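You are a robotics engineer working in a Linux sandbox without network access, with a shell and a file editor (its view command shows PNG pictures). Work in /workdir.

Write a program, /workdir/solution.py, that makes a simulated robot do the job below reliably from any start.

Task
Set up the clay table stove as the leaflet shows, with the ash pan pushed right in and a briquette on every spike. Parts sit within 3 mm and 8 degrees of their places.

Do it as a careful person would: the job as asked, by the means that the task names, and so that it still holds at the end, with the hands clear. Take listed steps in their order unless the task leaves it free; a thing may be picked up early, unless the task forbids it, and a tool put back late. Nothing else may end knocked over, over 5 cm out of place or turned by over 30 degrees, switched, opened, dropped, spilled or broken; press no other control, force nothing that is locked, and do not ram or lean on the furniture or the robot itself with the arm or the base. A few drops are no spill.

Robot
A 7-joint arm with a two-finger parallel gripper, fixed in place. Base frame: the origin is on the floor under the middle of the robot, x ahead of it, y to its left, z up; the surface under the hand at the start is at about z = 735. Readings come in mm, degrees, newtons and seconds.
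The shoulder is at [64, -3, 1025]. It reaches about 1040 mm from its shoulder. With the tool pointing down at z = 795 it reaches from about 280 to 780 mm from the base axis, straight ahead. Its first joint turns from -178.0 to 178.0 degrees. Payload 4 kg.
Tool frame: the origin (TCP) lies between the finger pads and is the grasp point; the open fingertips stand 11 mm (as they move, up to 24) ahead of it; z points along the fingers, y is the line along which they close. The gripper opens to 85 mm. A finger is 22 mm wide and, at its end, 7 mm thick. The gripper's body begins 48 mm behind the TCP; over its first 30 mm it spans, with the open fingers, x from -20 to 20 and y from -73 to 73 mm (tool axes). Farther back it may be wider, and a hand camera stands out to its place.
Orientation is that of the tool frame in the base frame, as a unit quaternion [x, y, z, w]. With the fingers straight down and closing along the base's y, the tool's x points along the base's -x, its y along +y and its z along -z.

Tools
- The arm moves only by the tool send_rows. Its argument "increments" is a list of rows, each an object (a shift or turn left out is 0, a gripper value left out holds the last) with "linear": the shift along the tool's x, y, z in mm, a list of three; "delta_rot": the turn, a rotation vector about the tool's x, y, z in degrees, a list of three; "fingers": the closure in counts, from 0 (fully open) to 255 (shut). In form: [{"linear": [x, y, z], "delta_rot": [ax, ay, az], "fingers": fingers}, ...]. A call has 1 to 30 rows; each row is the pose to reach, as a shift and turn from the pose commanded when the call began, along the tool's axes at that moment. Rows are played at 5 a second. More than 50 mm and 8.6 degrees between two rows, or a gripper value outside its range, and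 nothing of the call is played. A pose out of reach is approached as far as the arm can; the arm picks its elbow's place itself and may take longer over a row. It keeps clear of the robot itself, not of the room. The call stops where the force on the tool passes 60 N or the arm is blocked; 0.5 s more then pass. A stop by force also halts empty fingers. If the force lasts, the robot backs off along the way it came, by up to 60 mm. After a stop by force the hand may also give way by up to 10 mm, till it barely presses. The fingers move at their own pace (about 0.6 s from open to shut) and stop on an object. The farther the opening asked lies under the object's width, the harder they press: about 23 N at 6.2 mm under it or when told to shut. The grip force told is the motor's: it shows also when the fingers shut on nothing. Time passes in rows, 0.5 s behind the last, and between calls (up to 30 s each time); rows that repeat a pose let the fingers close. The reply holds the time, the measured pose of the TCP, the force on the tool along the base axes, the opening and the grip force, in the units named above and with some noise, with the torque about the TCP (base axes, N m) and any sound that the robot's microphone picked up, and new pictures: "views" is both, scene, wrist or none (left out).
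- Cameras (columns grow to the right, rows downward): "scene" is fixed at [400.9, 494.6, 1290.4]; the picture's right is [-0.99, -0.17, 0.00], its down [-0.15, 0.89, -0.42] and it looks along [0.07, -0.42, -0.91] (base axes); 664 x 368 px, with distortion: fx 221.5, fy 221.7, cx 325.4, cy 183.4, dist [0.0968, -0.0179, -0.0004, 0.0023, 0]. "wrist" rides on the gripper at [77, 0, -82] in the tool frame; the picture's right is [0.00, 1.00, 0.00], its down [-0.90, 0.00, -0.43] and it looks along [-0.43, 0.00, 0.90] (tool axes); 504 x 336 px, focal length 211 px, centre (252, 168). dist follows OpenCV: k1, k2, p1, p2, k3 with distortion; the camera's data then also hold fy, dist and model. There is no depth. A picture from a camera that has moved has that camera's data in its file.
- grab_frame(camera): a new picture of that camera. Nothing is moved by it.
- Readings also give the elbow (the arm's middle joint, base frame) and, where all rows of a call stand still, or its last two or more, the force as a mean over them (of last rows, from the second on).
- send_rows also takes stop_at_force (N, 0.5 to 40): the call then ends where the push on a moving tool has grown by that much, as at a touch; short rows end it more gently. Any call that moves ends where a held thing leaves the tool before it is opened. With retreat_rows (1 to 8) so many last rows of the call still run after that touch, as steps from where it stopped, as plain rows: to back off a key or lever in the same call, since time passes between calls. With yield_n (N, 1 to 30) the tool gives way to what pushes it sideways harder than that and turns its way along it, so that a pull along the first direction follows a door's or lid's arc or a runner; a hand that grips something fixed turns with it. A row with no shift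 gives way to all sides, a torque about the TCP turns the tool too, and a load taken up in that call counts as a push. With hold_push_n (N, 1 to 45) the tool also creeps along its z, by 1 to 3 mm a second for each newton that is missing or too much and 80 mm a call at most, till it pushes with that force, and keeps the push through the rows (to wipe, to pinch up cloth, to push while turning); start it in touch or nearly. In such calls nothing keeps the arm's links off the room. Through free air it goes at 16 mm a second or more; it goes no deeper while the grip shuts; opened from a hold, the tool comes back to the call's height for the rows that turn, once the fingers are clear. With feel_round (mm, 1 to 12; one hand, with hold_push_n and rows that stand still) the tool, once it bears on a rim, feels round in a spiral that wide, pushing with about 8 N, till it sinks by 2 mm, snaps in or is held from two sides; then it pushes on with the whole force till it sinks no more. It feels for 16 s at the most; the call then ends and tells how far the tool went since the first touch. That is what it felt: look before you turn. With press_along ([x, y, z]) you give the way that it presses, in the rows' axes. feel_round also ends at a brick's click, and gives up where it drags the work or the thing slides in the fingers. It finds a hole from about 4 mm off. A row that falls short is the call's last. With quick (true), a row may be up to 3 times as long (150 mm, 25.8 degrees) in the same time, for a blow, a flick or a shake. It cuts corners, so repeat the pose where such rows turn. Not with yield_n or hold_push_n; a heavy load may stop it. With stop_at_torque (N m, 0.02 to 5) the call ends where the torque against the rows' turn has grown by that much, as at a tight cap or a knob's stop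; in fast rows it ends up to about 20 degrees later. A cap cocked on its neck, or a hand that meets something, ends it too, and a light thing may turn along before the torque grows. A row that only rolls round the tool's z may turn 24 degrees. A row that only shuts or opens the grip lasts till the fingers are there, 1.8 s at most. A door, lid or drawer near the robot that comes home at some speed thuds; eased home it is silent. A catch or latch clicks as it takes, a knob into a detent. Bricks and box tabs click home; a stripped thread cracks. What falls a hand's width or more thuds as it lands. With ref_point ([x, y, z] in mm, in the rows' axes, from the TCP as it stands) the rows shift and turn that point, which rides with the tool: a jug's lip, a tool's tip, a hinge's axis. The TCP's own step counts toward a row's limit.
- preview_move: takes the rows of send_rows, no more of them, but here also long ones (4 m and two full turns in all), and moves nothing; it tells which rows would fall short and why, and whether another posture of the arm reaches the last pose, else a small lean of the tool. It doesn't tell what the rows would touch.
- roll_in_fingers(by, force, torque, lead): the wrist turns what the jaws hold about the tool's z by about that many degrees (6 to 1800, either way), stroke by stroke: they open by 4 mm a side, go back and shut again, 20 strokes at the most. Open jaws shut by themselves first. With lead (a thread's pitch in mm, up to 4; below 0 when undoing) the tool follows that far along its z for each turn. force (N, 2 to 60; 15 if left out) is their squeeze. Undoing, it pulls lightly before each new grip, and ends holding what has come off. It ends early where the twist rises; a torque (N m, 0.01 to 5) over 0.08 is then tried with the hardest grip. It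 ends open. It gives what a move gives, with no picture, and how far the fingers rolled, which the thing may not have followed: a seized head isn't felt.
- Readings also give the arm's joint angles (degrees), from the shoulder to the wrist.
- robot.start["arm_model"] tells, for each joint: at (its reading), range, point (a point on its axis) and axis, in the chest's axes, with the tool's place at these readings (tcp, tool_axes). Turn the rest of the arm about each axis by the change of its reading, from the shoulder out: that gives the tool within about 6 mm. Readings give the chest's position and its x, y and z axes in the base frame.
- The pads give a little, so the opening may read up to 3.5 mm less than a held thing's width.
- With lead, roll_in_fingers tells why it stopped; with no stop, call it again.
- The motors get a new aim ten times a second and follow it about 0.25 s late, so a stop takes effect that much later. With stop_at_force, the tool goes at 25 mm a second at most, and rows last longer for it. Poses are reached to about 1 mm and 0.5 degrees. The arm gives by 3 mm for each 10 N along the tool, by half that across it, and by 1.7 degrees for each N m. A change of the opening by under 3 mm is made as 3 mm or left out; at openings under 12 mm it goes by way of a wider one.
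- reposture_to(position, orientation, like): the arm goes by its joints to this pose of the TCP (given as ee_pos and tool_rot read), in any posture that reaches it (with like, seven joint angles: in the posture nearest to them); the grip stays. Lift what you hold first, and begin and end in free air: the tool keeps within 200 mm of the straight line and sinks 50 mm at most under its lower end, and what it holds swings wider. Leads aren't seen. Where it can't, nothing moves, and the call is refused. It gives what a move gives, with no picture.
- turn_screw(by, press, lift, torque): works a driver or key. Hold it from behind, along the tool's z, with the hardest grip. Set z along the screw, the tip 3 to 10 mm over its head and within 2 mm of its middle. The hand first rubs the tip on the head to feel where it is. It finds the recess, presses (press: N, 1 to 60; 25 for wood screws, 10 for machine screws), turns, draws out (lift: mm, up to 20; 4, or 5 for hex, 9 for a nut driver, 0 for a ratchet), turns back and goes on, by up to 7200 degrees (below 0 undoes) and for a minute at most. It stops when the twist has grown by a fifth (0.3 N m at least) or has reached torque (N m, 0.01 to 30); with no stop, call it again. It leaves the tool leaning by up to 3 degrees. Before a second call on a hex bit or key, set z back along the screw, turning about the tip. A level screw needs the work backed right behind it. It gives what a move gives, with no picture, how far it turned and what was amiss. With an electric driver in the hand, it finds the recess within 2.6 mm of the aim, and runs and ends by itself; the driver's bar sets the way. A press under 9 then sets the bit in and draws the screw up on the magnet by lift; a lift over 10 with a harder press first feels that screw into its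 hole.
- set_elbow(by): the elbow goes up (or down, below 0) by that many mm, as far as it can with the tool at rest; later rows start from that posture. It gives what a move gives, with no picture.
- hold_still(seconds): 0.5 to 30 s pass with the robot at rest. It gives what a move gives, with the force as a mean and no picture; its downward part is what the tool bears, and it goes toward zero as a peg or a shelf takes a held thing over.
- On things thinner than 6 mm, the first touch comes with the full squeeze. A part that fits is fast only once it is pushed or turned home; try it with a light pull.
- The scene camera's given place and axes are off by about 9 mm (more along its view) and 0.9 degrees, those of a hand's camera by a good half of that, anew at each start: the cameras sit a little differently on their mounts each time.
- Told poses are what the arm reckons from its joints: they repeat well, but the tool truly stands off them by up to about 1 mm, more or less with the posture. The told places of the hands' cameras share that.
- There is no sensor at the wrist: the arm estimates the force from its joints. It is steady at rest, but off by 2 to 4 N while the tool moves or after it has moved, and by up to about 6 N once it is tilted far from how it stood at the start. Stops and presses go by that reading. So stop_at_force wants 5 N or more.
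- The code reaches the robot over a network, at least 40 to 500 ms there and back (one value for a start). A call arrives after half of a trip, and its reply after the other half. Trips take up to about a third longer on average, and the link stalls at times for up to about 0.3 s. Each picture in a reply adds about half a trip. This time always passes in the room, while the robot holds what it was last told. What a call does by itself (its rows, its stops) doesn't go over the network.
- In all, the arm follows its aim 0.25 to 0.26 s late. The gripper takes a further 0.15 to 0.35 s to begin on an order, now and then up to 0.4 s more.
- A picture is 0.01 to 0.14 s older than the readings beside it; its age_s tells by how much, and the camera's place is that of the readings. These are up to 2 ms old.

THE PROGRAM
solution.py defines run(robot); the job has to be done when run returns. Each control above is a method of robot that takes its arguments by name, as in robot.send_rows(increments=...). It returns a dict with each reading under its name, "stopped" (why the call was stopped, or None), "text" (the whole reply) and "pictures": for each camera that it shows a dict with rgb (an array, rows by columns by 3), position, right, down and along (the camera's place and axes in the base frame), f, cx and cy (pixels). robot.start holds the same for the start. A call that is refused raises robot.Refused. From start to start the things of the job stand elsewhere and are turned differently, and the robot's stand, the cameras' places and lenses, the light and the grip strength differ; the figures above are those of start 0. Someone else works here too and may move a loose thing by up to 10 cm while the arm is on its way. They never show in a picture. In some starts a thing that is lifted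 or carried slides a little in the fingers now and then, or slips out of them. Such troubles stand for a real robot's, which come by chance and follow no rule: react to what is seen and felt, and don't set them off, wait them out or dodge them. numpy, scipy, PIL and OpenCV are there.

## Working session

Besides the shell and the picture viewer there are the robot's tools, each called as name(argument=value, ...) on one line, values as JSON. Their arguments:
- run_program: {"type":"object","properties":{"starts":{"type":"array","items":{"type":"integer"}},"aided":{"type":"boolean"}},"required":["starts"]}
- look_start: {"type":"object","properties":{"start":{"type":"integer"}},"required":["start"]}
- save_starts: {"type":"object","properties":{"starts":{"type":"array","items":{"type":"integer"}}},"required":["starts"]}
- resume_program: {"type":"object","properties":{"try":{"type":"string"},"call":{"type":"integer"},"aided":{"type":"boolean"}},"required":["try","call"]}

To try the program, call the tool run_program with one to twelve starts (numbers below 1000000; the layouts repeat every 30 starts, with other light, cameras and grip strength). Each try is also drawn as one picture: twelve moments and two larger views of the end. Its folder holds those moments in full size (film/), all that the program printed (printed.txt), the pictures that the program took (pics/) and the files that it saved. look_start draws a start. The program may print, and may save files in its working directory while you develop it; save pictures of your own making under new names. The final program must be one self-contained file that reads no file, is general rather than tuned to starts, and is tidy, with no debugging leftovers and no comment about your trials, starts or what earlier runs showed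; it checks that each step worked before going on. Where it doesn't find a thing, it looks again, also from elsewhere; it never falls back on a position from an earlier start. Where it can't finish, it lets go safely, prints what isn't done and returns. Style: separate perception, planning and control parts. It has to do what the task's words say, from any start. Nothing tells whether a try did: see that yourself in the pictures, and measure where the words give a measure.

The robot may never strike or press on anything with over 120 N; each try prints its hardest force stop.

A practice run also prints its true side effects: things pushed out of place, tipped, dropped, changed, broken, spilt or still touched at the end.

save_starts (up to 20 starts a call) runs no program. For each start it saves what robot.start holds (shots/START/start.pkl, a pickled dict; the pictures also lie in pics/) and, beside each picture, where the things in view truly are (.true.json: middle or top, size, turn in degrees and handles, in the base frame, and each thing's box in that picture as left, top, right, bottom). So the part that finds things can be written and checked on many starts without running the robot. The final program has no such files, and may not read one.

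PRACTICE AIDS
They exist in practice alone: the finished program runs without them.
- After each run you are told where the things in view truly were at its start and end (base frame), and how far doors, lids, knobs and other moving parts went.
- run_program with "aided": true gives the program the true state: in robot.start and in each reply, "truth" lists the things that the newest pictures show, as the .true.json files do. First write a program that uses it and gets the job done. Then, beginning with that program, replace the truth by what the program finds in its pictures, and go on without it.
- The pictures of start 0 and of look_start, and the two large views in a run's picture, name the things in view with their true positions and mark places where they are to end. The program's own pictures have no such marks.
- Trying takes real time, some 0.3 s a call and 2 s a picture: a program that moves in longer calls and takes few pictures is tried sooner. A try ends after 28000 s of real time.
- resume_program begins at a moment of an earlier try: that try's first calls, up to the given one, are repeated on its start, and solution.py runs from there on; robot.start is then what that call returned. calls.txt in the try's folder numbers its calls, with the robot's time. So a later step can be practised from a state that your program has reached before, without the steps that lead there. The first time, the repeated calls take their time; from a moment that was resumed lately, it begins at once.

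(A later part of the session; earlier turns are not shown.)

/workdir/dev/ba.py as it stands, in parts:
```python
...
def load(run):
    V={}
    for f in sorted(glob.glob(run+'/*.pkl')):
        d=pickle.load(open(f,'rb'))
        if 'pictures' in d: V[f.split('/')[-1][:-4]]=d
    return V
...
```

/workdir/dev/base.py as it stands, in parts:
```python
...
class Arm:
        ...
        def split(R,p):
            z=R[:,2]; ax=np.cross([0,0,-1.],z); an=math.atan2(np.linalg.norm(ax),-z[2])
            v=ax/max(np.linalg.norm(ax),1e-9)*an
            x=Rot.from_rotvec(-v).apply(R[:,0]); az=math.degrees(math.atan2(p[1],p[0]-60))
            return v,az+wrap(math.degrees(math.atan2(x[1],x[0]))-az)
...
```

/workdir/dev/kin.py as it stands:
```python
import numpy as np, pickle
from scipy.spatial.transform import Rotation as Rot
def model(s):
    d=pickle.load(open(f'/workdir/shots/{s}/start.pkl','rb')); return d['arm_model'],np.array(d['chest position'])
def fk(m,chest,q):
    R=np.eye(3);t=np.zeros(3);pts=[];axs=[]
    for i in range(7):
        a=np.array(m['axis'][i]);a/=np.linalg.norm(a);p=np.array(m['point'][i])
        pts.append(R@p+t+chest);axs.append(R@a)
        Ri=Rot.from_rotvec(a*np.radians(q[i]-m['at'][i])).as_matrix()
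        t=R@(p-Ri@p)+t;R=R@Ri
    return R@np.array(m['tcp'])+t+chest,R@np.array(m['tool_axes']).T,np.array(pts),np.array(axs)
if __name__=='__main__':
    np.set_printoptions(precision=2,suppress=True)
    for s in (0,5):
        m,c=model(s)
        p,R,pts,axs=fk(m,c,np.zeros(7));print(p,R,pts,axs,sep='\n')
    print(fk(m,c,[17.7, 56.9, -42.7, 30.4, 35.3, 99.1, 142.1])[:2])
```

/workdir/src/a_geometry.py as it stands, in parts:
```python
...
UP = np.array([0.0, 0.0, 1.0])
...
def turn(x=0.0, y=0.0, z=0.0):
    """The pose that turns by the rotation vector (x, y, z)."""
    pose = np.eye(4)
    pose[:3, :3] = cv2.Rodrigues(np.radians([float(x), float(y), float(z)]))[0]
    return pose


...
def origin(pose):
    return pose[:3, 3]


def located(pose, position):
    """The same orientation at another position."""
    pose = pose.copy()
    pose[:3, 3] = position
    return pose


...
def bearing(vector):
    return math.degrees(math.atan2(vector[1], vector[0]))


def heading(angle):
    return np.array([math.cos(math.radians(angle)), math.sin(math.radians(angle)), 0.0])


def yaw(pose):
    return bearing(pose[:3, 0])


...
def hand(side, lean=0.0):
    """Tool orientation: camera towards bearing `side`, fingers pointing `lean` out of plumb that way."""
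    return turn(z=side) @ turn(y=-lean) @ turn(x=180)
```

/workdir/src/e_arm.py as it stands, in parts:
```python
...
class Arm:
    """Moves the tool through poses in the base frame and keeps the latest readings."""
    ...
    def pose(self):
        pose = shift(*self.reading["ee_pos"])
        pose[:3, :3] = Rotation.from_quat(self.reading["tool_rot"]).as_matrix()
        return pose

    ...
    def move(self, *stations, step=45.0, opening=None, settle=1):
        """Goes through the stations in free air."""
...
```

View /workdir/runs/015_start41/film.png

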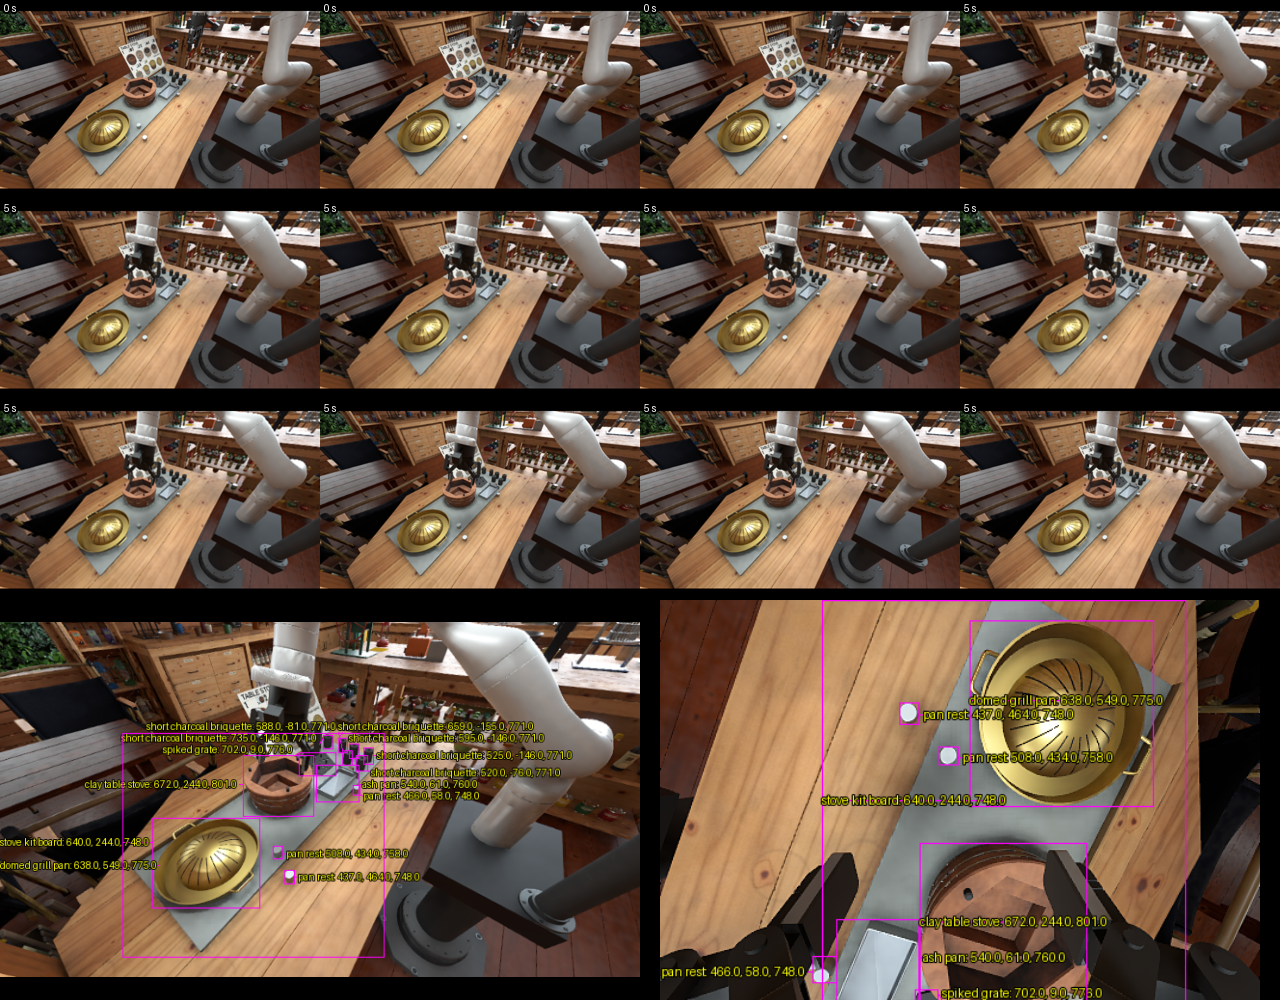

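```bash
cd /workdir; cat > dev/t41.py <<'E'
SHOULDER=np.array([60.,0,1025])
def split_orientation(pose):
    axis=np.cross(-UP,pose[:3,2]); size=np.linalg.norm(axis)
    lean=axis/max(size,1e-9)*math.degrees(math.atan2(size,-pose[2,2]))
    return lean,yaw(turn(*-lean)@pose)
def run(robot):
    arm=Arm(robot)
    def cam_at(c,H): return located(H,np.array(c,float)-H[:3,:3]@[77,0,-82])
    arm.move(arm.aim,opening=85)
    print(arm.reading['joint angles'])
    try:
        arm.move(cam_at([530,560,1110],hand(90,25)),settle=2)
    except Setback: pass
    print(arm.reading['text']); print(cam_at([530,560,1110],hand(90,25)))
E
cat src/a_geometry.py src/e_arm.py dev/t41.py > solution.py
```

```text
(no output)
```

run_program(starts=[41])

```text
start 41: the program ran to its end; ended at 5 s after 2 calls; force stops 0; side effects: none; picture: runs/016_start41/film.png
truly, at the start (base frame, mm): ash pan middle [540.0, 61.0, 760.0], turned 0.0 degrees; spiked grate middle [702.0, 9.0, 776.0], turned -60.0 degrees; short charcoal briquette middle [525.0, -146.0, 771.0], turned -90.0 degrees; short charcoal briquette middle [595.0, -146.0, 771.0], turned -79.0 degrees; short charcoal briquette middle [659.0, -155.0, 771.0], turned 29.0 degrees; short charcoal briquette middle [735.0, -146.0, 771.0], turned -57.0 degrees; short charcoal briquette middle [520.0, -76.0, 771.0], turned -46.0 degrees; short charcoal briquette middle [588.0, -81.0, 771.0], turned -35.0 degrees; pan rest middle [508.0, 434.0, 758.0], turned -90.0 degrees; pan rest middle [437.0, 464.0, 748.0], turned -59.0 degrees; pan rest middle [466.0, 58.0, 748.0], turned 1.0 degrees; domed grill pan middle [638.0, 549.0, 775.0], turned 0.0 degrees; clay table stove middle [672.0, 244.0, 801.0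], turned -90.0 degrees; stove kit board middle [640.0, 244.0, 748.0], turned -90.0 degrees
truly, at the end (base frame, mm): ash pan middle [540.0, 61.0, 760.0], turned 0.0 degrees; spiked grate middle [702.0, 9.0, 776.0], turned -60.0 degrees; short charcoal briquette middle [525.0, -146.0, 771.0], turned -90.0 degrees; short charcoal briquette middle [595.0, -146.0, 771.0], turned -79.0 degrees; short charcoal briquette middle [659.0, -155.0, 771.0], turned 29.0 degrees; short charcoal briquette middle [735.0, -146.0, 771.0], turned -57.0 degrees; short charcoal briquette middle [520.0, -76.0, 771.0], turned -46.0 degrees; short charcoal briquette middle [588.0, -81.0, 771.0], turned -35.0 degrees; pan rest middle [508.0, 434.0, 758.0], turned -90.0 degrees; pan rest middle [437.0, 464.0, 748.0], turned -59.0 degrees; pan rest middle [466.0, 58.0, 748.0], turned 1.0 degrees; domed grill pan middle [638.0, 549.0, 775.0], turned 0.0 degrees; clay table stove middle [672.0, 244.0, 801.0], turned -90.0 degrees; stove kit board middle [640.0, 244.0, 748.0], turned -90.0 degrees
[125.2, -41.6, 81.8, 91.5, 41.2, 94.4, 137.8]
t: 5.4
ee_pos: [508.6, 371.3, 1020.6]
tool_rot: [0.522, 0.839, 0.132, -0.081]
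contact_force: [-0.9, -0.6, -0.4]
wrist_torque: [0.17, -0.26, -0.07]
opening: 85.1
finger_force: 0.1
joint angles: [175.3, -54.4, 94.5, 72.8, 48.3, 79.8, 47.7]
elbow: [398.1, -14.8, 1275.1]
out of reach, approached as far as the arm can: row 16 (row 16: joint 1 at its end (1 is at the shoulder); short by 21.0 mm and 3.0 degrees)
joints allow a turn about the tool's z of: [220.0, -130.0]
chest position: [0.0, -0.0, 1024.7]
chest axes: [[1.0, 0.0, 0.0], [0.0, 1.0, 0.0], [0.0, 0.0, 1.0]]
[[ 5.54953465e-17  1.00000000e+00  1.48342585e-16  5.30000000e+02]
 [ 9.06307787e-01 -1.12988150e-16  4.22618262e-01  5.24868998e+02]
 [ 4.22618262e-01  1.10990693e-16 -9.06307787e-01  1.00314116e+03]
 [ 0.00000000e+00  0.00000000e+00  0.00000000e+00  1.00000000e+00]]
```

```bash
cd /workdir; python -c "
import pickle,glob
for f in sorted(glob.glob('runs/015*/shots.pkl')):
    print(f)
    for s in pickle.load(open(f,'rb')): print('  ',s['tag'],s['reading']['t'],s['reading']['ee_pos'],s['reading']['joint angles'],s['reading']['elbow'])
" | head -70; python dev/kin.py
```

```text
runs/015_start16/shots.pkl
   survey 6.7 [529.6, -94.7, 1003.5] [17.9, 25.9, 20.6, 87.8, 17.4, 68.3, -95.7] [237.9, 52.1, 1401.9]
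   survey 9.7 [530.6, 125.4, 1002.7] [38.0, 34.2, 17.1, 73.4, 13.5, 83.8, -115.5] [251.0, 142.0, 1372.0]
   survey 21.0 [530.2, -15.0, 1002.8] [-38.6, 32.5, -35.5, 82.2, -6.7, 73.5, 99.0] [229.8, -143.9, 1382.2]
   survey 23.9 [529.8, 184.6, 1003.4] [-16.7, 30.5, -36.7, 85.8, -7.5, 62.4, 77.9] [260.1, -66.9, 1389.0]
   survey 26.7 [529.5, 365.0, 1003.7] [8.1, 36.5, -33.1, 74.6, -2.2, 59.3, 57.8] [306.2, 27.8, 1365.0]
   survey 29.2 [529.6, 524.6, 1003.1] [29.4, 48.3, -27.6, 50.3, 3.1, 66.4, 43.8] [334.9, 147.9, 1307.0]
   calib 32.8 [616.1, 301.2, 928.1] [-1.7, 45.3, -40.4, 77.1, 14.2, 47.7, 101.6] [356.1, -16.0, 1323.8]
   calib 39.0 [582.1, 319.6, 1018.4] [28.4, 26.3, -4.7, 82.9, 3.6, 46.1, -2.4] [226.0, 84.0, 1401.9]
   calib 41.4 [583.2, 320.5, 890.8] [28.6, 36.7, -4.2, 88.5, 4.2, 34.8, -3.0] [283.1, 115.9, 1362.1]
   calib 47.5 [581.6, 358.2, 927.3] [63.7, 42.3, 37.5, 79.0, -10.2, 47.5, -103.5] [193.1, 253.9, 1333.3]
   close 52.1 [484.5, -23.1, 944.8] [-2.8, 7.5, 0.4, 129.3, 0.3, 13.1, -0.4] [113.9, -8.0, 1441.9]
   close 55.3 [429.0, 144.5, 924.8] [16.2, 7.1, -5.6, 135.5, 7.2, 7.5, -7.1] [111.0, 9.0, 1442.0]
   close 58.2 [606.3, 100.8, 924.9] [7.8, 24.3, -3.3, 109.2, 4.2, 16.5, -3.8] [232.0, 18.1, 1408.9]
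   close 62.8 [423.4, 458.1, 920.0] [45.1, 28.2, -8.8, 103.8, 12.8, 18.7, -11.4] [203.1, 135.9, 1396.1]
   close 66.0 [559.0, 627.9, 924.5] [47.7, 54.9, -10.2, 49.6, 11.5, 45.9, -5.6] [295.0, 250.9, 1267.0]
runs/015_start2/shots.pkl
   survey 7.0 [529.7, 524.7, 1002.7] [44.4, 45.6, 11.3, 51.3, -29.5, 69.9, 59.8] [279.1, 207.1, 1319.0]
   survey 9.9 [529.4, 365.1, 1003.2] [32.2, 32.4, 9.9, 75.8, -31.2, 64.7, 77.3] [253.9, 115.9, 1379.9]
   survey 13.0 [529.2, 185.2, 1002.7] [14.2, 25.6, 11.6, 87.3, -32.2, 69.0, 98.2] [239.1, 39.8, 1404.0]
   survey 16.3 [530.1, -14.9, 1002.9] [-7.3, 28.3, 15.8, 83.3, -30.8, 80.9, 119.9] [259.2, -30.8, 1393.9]
   survey 28.1 [530.2, 124.7, 1003.3] [61.8, 47.6, 71.3, 74.5, -19.7, 85.8, -87.1] [217.0, 273.0, 1304.1]
   survey 31.5 [529.3, -94.7, 1003.2] [44.9, 39.5, 71.7, 88.7, -14.9, 68.2, -66.2] [260.1, 184.9, 1344.9]
   calib 44.7 [708.5, 203.1, 927.4] [6.3, 45.2, -5.8, 65.8, -17.1, 54.2, 121.4] [357.1, 28.0, 1322.1]
   calib 51.1 [678.0, 227.4, 1017.8] [36.4, 33.5, 28.8, 74.1, -22.2, 51.7, 15.0] [252.9, 134.2, 1374.1]
   calib 53.9 [679.6, 228.2, 891.3] [33.8, 43.2, 25.1, 78.7, -26.5, 42.9, 18.8] [303.9, 155.8, 1330.1]
   calib 60.5 [685.2, 265.8, 927.0] [57.1, 55.1, 61.1, 67.4, -37.0, 59.4, -88.1] [255.8, 288.0, 1260.9]
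   close 65.5 [587.1, -116.1, 944.2] [6.7, 21.4, 25.7, 111.1, -29.4, 21.7, 27.0] [216.0, 11.8, 1415.0]
   close 68.8 [525.9, 55.7, 923.8] [21.0, 15.2, 17.3, 124.9, -26.0, 11.4, 25.7] [166.9, 34.9, 1430.0]
   close 72.2 [705.3, 8.0, 924.2] [13.6, 34.6, 20.8, 92.1, -28.3, 27.3, 23.6] [294.9, 50.9, 1369.8]
   close 77.1 [516.3, 365.1, 920.0] [48.3, 27.8, 13.7, 104.6, -20.4, 19.3, 18.1] [195.0, 144.2, 1396.1]
   close 80.6 [653.4, 533.4, 924.5] [47.9, 53.9, 16.0, 51.8, -18.2, 45.9, 9.5] [293.0, 248.8, 1271.0]
runs/015_start3/shots.pkl
   survey 6.6 [529.6, 525.3, 1003.5] [30.2, 48.2, -25.9, 49.7, 1.8, 66.9, 44.5] [332.0, 151.8, 1307.0]
   survey 9.0 [529.4, 365.0, 1002.5] [9.0, 36.0, -31.3, 75.1, -3.5, 58.8, 58.5] [302.0, 31.9, 1367.0]
   survey 11.6 [530.5, 184.6, 1002.9] [-15.7, 30.2, -35.0, 85.8, -8.5, 62.5, 79.0] [259.0, -63.0, 1389.9]
   survey 14.4 [530.3, -14.7, 1002.1] [-37.6, 32.5, -33.6, 81.9, -8.0, 73.9, 100.2] [233.0, -140.9, 1382.1]
   survey 25.7 [529.8, 125.2, 1002.6] [38.6, 34.0, 18.3, 73.8, 12.8, 83.4, -114.8] [249.1, 144.0, 1372.9]
   survey 28.5 [530.1, -95.3, 1004.2] [19.5, 26.1, 23.0, 87.7, 16.4, 68.1, -94.6] [238.9, 57.1, 1401.9]
   calib 40.7 [705.9, 154.0, 927.1] [-15.4, 50.4, -44.3, 69.0, 20.8, 52.6, 97.7] [368.0, -92.0, 1297.2]
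   calib 46.7 [676.5, 180.3, 1017.8] [10.4, 30.6, -9.8, 76.4, 7.7, 48.5, -5.4] [271.0, 32.9, 1387.1]
   calib 49.0 [678.5, 182.2, 890.5] [11.6, 40.5, -8.1, 81.6, 8.8, 38.2, -6.6] [328.0, 49.9, 1345.0]
   calib 55.0 [686.7, 217.7, 927.4] [43.3, 45.0, 31.6, 71.1, -6.2, 51.0, -106.2] [282.9, 201.0, 1320.0]
   close 59.6 [587.7, -162.8, 943.9] [-20.6, 22.2, -4.1, 108.1, 3.7, 19.9, -3.3] [205.9, -61.0, 1415.0]
   close 62.4 [526.1, 10.3, 923.9] [-2.6, 15.1, -4.6, 124.5, 8.5, 10.8, -8.2] [169.0, -10.2, 1431.1]
   close 65.2 [706.3, -38.0, 923.7] [-7.6, 34.4, -6.4, 90.9, 8.8, 25.0, -7.0] [293.8, -37.1, 1371.9]
   close 69.6 [513.5, 317.6, 920.8] [27.5, 24.9, -10.0, 109.5, 16.0, 16.4, -14.8] [219.0, 77.0, 1407.1]
   close 72.6 [651.2, 485.3, 926.0] [32.8, 49.5, -14.0, 61.6, 16.1, 40.3, -9.4] [330.8, 168.0, 1299.1]
runs/015_start35/shots.pkl
   survey 6.8 [529.6, -94.9, 1003.3] [-5.0, 26.2, -13.9, 86.9, 32.1, 73.7, -108.4] [243.0, -22.0, 1403.0]
   survey 9.6 [530.5, 125.4, 1003.2] [19.2, 35.1, -16.8, 72.5, 30.0, 89.0, -128.9] [289.0, 74.0, 1370.0]
   survey 20.7 [529.9, -15.2, 1002.9] [-54.2, 52.1, -80.6, 81.0, 27.8, 79.1, 69.4] [242.9, -273.1, 1288.1]
   survey 23.5 [529.7, 185.2, 1002.5] [-31.9, 46.9, -75.7, 85.1, 26.2, 66.2, 50.3] [312.1, -169.0, 1317.1]
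   survey 26.1 [530.3, 364.8, 1002.4] [-4.8, 48.7, -67.8, 74.0, 30.2, 63.9, 35.3] [369.9, -35.0, 1306.9]
   survey 28.4 [528.9, 525.1, 1003.0] [20.8, 56.2, -60.6, 49.6, 34.7, 70.9, 29.2] [387.2, 114.9, 1263.1]
   calib 32.8 [654.5, 105.8, 926.8] [-33.2, 55.5, -70.5, 82.9, 46.0, 54.7, 79.1] [342.0, -195.9, 1267.8]
   calib 38.8 [625.6, 133.5, 1017.9] [-14.1, 27.9, -41.7, 88.5, 29.1, 47.5, -22.3] [245.0, -54.0, 1399.0]
   calib 40.9 [628.3, 134.3, 890.5] [-8.3, 38.3, -34.1, 94.1, 36.7, 37.2, -29.6] [314.1, -43.1, 1357.0]
   calib 46.9 [638.7, 169.6, 927.3] [27.1, 35.4, 2.6, 84.6, 23.4, 46.8, -128.7] [280.2, 107.1, 1367.0]
   close 51.3 [539.0, -207.6, 945.0] [-43.5, 20.9, -25.8, 113.0, 30.0, 20.0, -27.7] [163.1, -105.9, 1419.0]
   close 54.1 [475.6, -35.0, 924.6] [-28.2, 11.1, -26.3, 131.7, 33.0, 9.9, -32.3] [126.0, -42.0, 1438.0]
   close 56.8 [656.4, -84.9, 924.5] [-26.5, 32.2, -27.0, 99.4, 36.3, 24.8, -30.7] [255.9, -104.1, 1382.1]
   close 61.2 [464.2, 269.0, 918.5] [11.2, 20.3, -28.4, 121.3, 47.0, 14.7, -45.2] [200.9, 22.0, 1421.0]
   close 64.2 [602.5, 435.5, 924.0] [19.5, 44.8, -35.4, 79.3, 43.5, 37.0, -30.9] [339.0, 92.0, 1325.9]
runs/015_start59/shots.pkl
   survey 6.6 [529.5, 525.0, 1003.1] [41.3, 45.6, 3.4, 50.8, -23.2, 68.8, 56.3] [289.9, 193.8, 1319.0]
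   survey 9.1 [530.2, 364.3, 1003.5] [27.1, 32.4, 1.4, 75.5, -26.1, 63.1, 74.5] [263.1, 97.9, 1380.0]
   survey 11.7 [530.1, 184.8, 1003.1] [6.9, 25.7, 0.7, 86.9, -27.6, 67.0, 94.9] [241.9, 16.1, 1404.0]
   survey 14.5 [529.8, -14.8, 1002.5] [-13.8, 28.0, 5.7, 83.2, -26.8, 78.9, 116.5] [251.0, -52.2, 1395.9]
   survey 25.6 [530.4, 125.5, 1003.3] [57.7, 42.5, 58.4, 74.0, -10.6, 83.9, -94.9] [221.2, 238.9, 1330.9]
[  60.09    1.37 2069.58]
[[-1. -0.  0.]
 [ 0. -1. -0.]
 [ 0. -0.  1.]]
[[  60.      0.    896.5 ]
 [  59.95   -5.36 1024.9 ]
 [  60.    -11.78 1235.29]
 [  60.     -5.4  1445.69]
 [  60.01    1.01 1654.19]
 [  60.05    1.24 1760.08]
 [  60.07    1.36 1927.58]]
[[ 0.  0.  1.]
 [-0.  1.  0.]
 [-0. -0. -1.]
 [-0.  1. -0.]
 [-0.  0. -1.]
 [-0.  1. -0.]
 [-0.  0. -1.]]
[  59.94    1.25 2069.39]
[[-1. -0.  0.]
 [ 0. -1.  0.]
 [ 0.  0.  1.]]
[[  59.9    -0.1   896.4 ]
 [  59.89   -5.48 1024.8 ]
 [  59.88  -11.84 1235.2 ]
 [  59.91   -5.44 1445.55]
 [  59.89    0.91 1653.93]
 [  59.92    1.11 1759.89]
 [  59.94    1.26 1927.29]]
[[ 0.  0.  1.]
 [ 0.  1.  0.]
 [-0.  0. -1.]
 [ 0.  1.  0.]
 [ 0.  0. -1.]
 [ 0.  1.  0.]
 [-0. -0. -1.]]
(array([ 636.96,  294.41, 1002.42]), array([[-1., -0.,  0.],
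       [-0.,  1., -0.],
       [-0., -0., -1.]]))Exception ignored on flushing sys.stdout:
BrokenPipeError: [Errno 32] Broken pipe
```

```bash
cd /workdir; cat > dev/t41.py <<'E'
SHOULDER=np.array([60.,0,1025])
def run(robot):
    arm=Arm(robot)
    print(arm.reading['joint angles'])
    az=bearing(origin(arm.pose)-SHOULDER)
    for side,like in ((az,[az,15,0,90,0,55,0]),):
        P=located(hand(side,20),SHOULDER+heading(az)*420+[0,0,50])
        try:
            r=robot.reposture_to(position=origin(P).tolist(),orientation=Rotation.from_matrix(P[:3,:3]).as_quat().tolist(),like=like)
            print(r['t'],r['joint angles'],r['ee_pos'],r['stopped'],r['text'][-200:].replace('\n',' ')[:0]); print([l for l in r['text'].split('\n') if ':' not in l[:16]])
        except robot.Refused as e: print('refused',e)
E
cat src/a_geometry.py src/e_arm.py dev/t41.py > solution.py
```

```text
(no output)
```

run_program(starts=[41,19,13])

```text
start 41: the program ran to its end; ended at 8 s after 1 calls; force stops 0; side effects: none; picture: runs/017_start41/film.png
truly, at the start (base frame, mm): ash pan middle [540.0, 61.0, 760.0], turned 0.0 degrees; spiked grate middle [702.0, 9.0, 776.0], turned -60.0 degrees; short charcoal briquette middle [525.0, -146.0, 771.0], turned -90.0 degrees; short charcoal briquette middle [595.0, -146.0, 771.0], turned -79.0 degrees; short charcoal briquette middle [659.0, -155.0, 771.0], turned 29.0 degrees; short charcoal briquette middle [735.0, -146.0, 771.0], turned -57.0 degrees; short charcoal briquette middle [520.0, -76.0, 771.0], turned -46.0 degrees; short charcoal briquette middle [588.0, -81.0, 771.0], turned -35.0 degrees; pan rest middle [508.0, 434.0, 758.0], turned -90.0 degrees; pan rest middle [437.0, 464.0,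 748.0], turned -59.0 degrees; pan rest middle [466.0, 58.0, 748.0], turned 1.0 degrees; domed grill pan middle [638.0, 549.0, 775.0], turned 0.0 degrees; clay table stove middle [672.0, 244.0, 801.0], turned -90.0 degrees; stove kit board middle [640.0, 244.0, 748.0], turned -90.0 degrees
truly, at the end (base frame, mm): ash pan middle [540.0, 61.0, 760.0], turned 0.0 degrees; spiked grate middle [702.0, 9.0, 776.0], turned -60.0 degrees; short charcoal briquette middle [525.0, -146.0, 771.0], turned -90.0 degrees; short charcoal briquette middle [595.0, -146.0, 771.0], turned -79.0 degrees; short charcoal briquette middle [659.0, -155.0, 771.0], turned 29.0 degrees; short charcoal briquette middle [735.0, -146.0, 771.0], turned -57.0 degrees; short charcoal briquette middle [520.0, -76.0, 771.0], turned -46.0 degrees; short charcoal briquette middle [588.0, -81.0, 771.0], turned -35.0 degrees; pan rest middle [508.0, 434.0, 758.0], turned -90.0 degrees; pan rest middle [437.0, 464.0, 748.0], turned -59.0 degrees; pan rest middle [466.0, 58.0, 748.0], turned 1.0 degrees; domed grill pan middle [638.0, 549.0, 775.0], turned 0.0 degrees; clay table stove middle [672.0, 244.0, 801.0], turned -90.0 degrees; stove kit board middle [640.0, 244.0, 748.0], turned -90.0 degrees
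[125.2, -41.6, 81.8, 91.5, 41.2, 94.4, 137.8]
7.7 [2.7, 1.4, 3.6, 103.1, -0.4, 55.6, 0.5] [480.1, -3.0, 1075.3] None 
[]

start 19: the program ran to its end; ended at 8 s after 1 calls; force stops 0; side effects: none; picture: runs/017_start19/film.png
truly, at the start (base frame, mm): ash pan middle [590.0, 11.0, 760.0], turned 0.0 degrees; spiked grate middle [752.0, -41.0, 776.0], turned -60.0 degrees; short charcoal briquette middle [587.0, -200.0, 771.0], turned -172.0 degrees; short charcoal briquette middle [645.0, -196.0, 771.0], turned -79.0 degrees; short charcoal briquette middle [715.0, -196.0, 771.0], turned -68.0 degrees; short charcoal briquette middle [802.0, -229.0, 771.0], turned 97.0 degrees; short charcoal briquette middle [570.0, -126.0, 771.0], turned -46.0 degrees; short charcoal briquette middle [638.0, -131.0, 771.0], turned -35.0 degrees; pan rest middle [558.0, 384.0, 758.0], turned -90.0 degrees; pan rest middle [484.0, 435.0, 748.0], turned -97.0 degrees; pan rest middle [558.0, 272.0, 758.0], turned -90.0 degrees; domed grill pan middle [688.0, 499.0, 775.0], turned 0.0 degrees
truly, at the end (base frame, mm): ash pan middle [590.0, 11.0, 760.0], turned 0.0 degrees; spiked grate middle [752.0, -41.0, 776.0], turned -60.0 degrees; short charcoal briquette middle [587.0, -200.0, 771.0], turned -172.0 degrees; short charcoal briquette middle [645.0, -196.0, 771.0], turned -79.0 degrees; short charcoal briquette middle [715.0, -196.0, 771.0], turned -68.0 degrees; short charcoal briquette middle [802.0, -229.0, 771.0], turned 97.0 degrees; short charcoal briquette middle [570.0, -126.0, 771.0], turned -46.0 degrees; short charcoal briquette middle [638.0, -131.0, 771.0], turned -35.0 degrees; pan rest middle [558.0, 384.0, 758.0], turned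 -90.0 degrees; pan rest middle [484.0, 435.0, 748.0], turned -97.0 degrees; pan rest middle [558.0, 272.0, 758.0], turned -90.0 degrees; domed grill pan middle [688.0, 499.0, 775.0], turned 0.0 degrees; clay table stove middle [722.0, 194.0, 801.0], turned -90.0 degrees; stove kit board middle [690.0, 194.0, 748.0], turned -90.0 degrees
[132.1, -28.8, 94.5, 80.2, 28.8, 96.4, 146.5]
8.2 [-2.4, 1.8, -8.2, 103.0, 0.5, 55.4, -0.5] [478.3, 40.8, 1074.8] None 
[]

start 13: the program ran to its end; ended at 8 s after 1 calls; force stops 0; side effects: none; picture: runs/017_start13/film.png
truly, at the start (base frame, mm): ash pan middle [490.0, 11.0, 760.0], turned 0.0 degrees; spiked grate middle [652.0, -41.0, 776.0], turned -60.0 degrees; short charcoal briquette middle [458.0, -162.0, 771.0], turned 5.0 degrees; short charcoal briquette middle [545.0, -196.0, 771.0], turned -79.0 degrees; short charcoal briquette middle [615.0, -196.0, 771.0], turned -68.0 degrees; short charcoal briquette middle [682.0, -211.0, 771.0], turned 32.0 degrees; short charcoal briquette middle [407.0, -93.0, 761.0], turned 90.0 degrees; short charcoal briquette middle [538.0, -131.0, 771.0], turned -35.0 degrees; pan rest middle [537.0, 340.0, 758.0], turned 29.0 degrees; pan rest middle [405.0, 431.0, 748.0], turned -12.0 degrees; pan rest middle [458.0, 272.0, 758.0], turned -90.0 degrees; domed grill pan middle [588.0, 499.0, 775.0], turned 0.0 degrees; clay table stove middle [622.0, 194.0, 801.0], turned -90.0 degrees; stove kit board middle [590.0, 194.0, 748.0], turned -90.0 degrees
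truly, at the end (base frame, mm): ash pan middle [490.0, 11.0, 760.0], turned 0.0 degrees; spiked grate middle [652.0, -41.0, 776.0], turned -60.0 degrees; short charcoal briquette middle [458.0, -162.0, 771.0], turned 5.0 degrees; short charcoal briquette middle [545.0, -196.0, 771.0], turned -79.0 degrees; short charcoal briquette middle [615.0, -196.0, 771.0], turned -68.0 degrees; short charcoal briquette middle [682.0, -211.0, 771.0], turned 32.0 degrees; short charcoal briquette middle [407.0, -93.0, 761.0], turned 90.0 degrees; short charcoal briquette middle [538.0, -131.0, 771.0], turned -35.0 degrees; pan rest middle [537.0, 340.0, 758.0], turned 29.0 degrees; pan rest middle [405.0, 431.0, 748.0], turned -12.0 degrees; pan rest middle [458.0, 272.0, 758.0], turned -90.0 degrees; domed grill pan middle [588.0, 499.0, 775.0], turned 0.0 degrees; clay table stove middle [622.0, 194.0, 801.0], turned -90.0 degrees; stove kit board middle [590.0, 194.0, 748.0], turned -90.0 degrees
[50.2, 35.7, 94.1, 92.0, -35.6, 90.7, -135.7]
7.6 [-4.2, 1.3, 0.4, 103.4, -0.1, 55.2, 0.0] [478.6, -32.2, 1074.4] None 
[]
```

```bash
cd /workdir; cat > dev/mont2.py <<'E'
import pickle,glob,cv2,numpy as np,sys
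rows=[]
for s in sys.argv[1].split(','):
    sh=pickle.load(open(f'runs/015_start{s}/shots.pkl','rb'))
    sv=sorted([x for x in sh if x['tag']=='survey'],key=lambda x:x['pic']['position'][1])
    ims=[x['pic']['rgb'] for x in sv]
    rows+= [np.hstack(ims[:3]),np.hstack(ims[3:])]
cv2.imwrite('pics/v.png',np.vstack(rows)[...,::-1])
E
python dev/mont2.py 2,35
```

```text
(no output)
```

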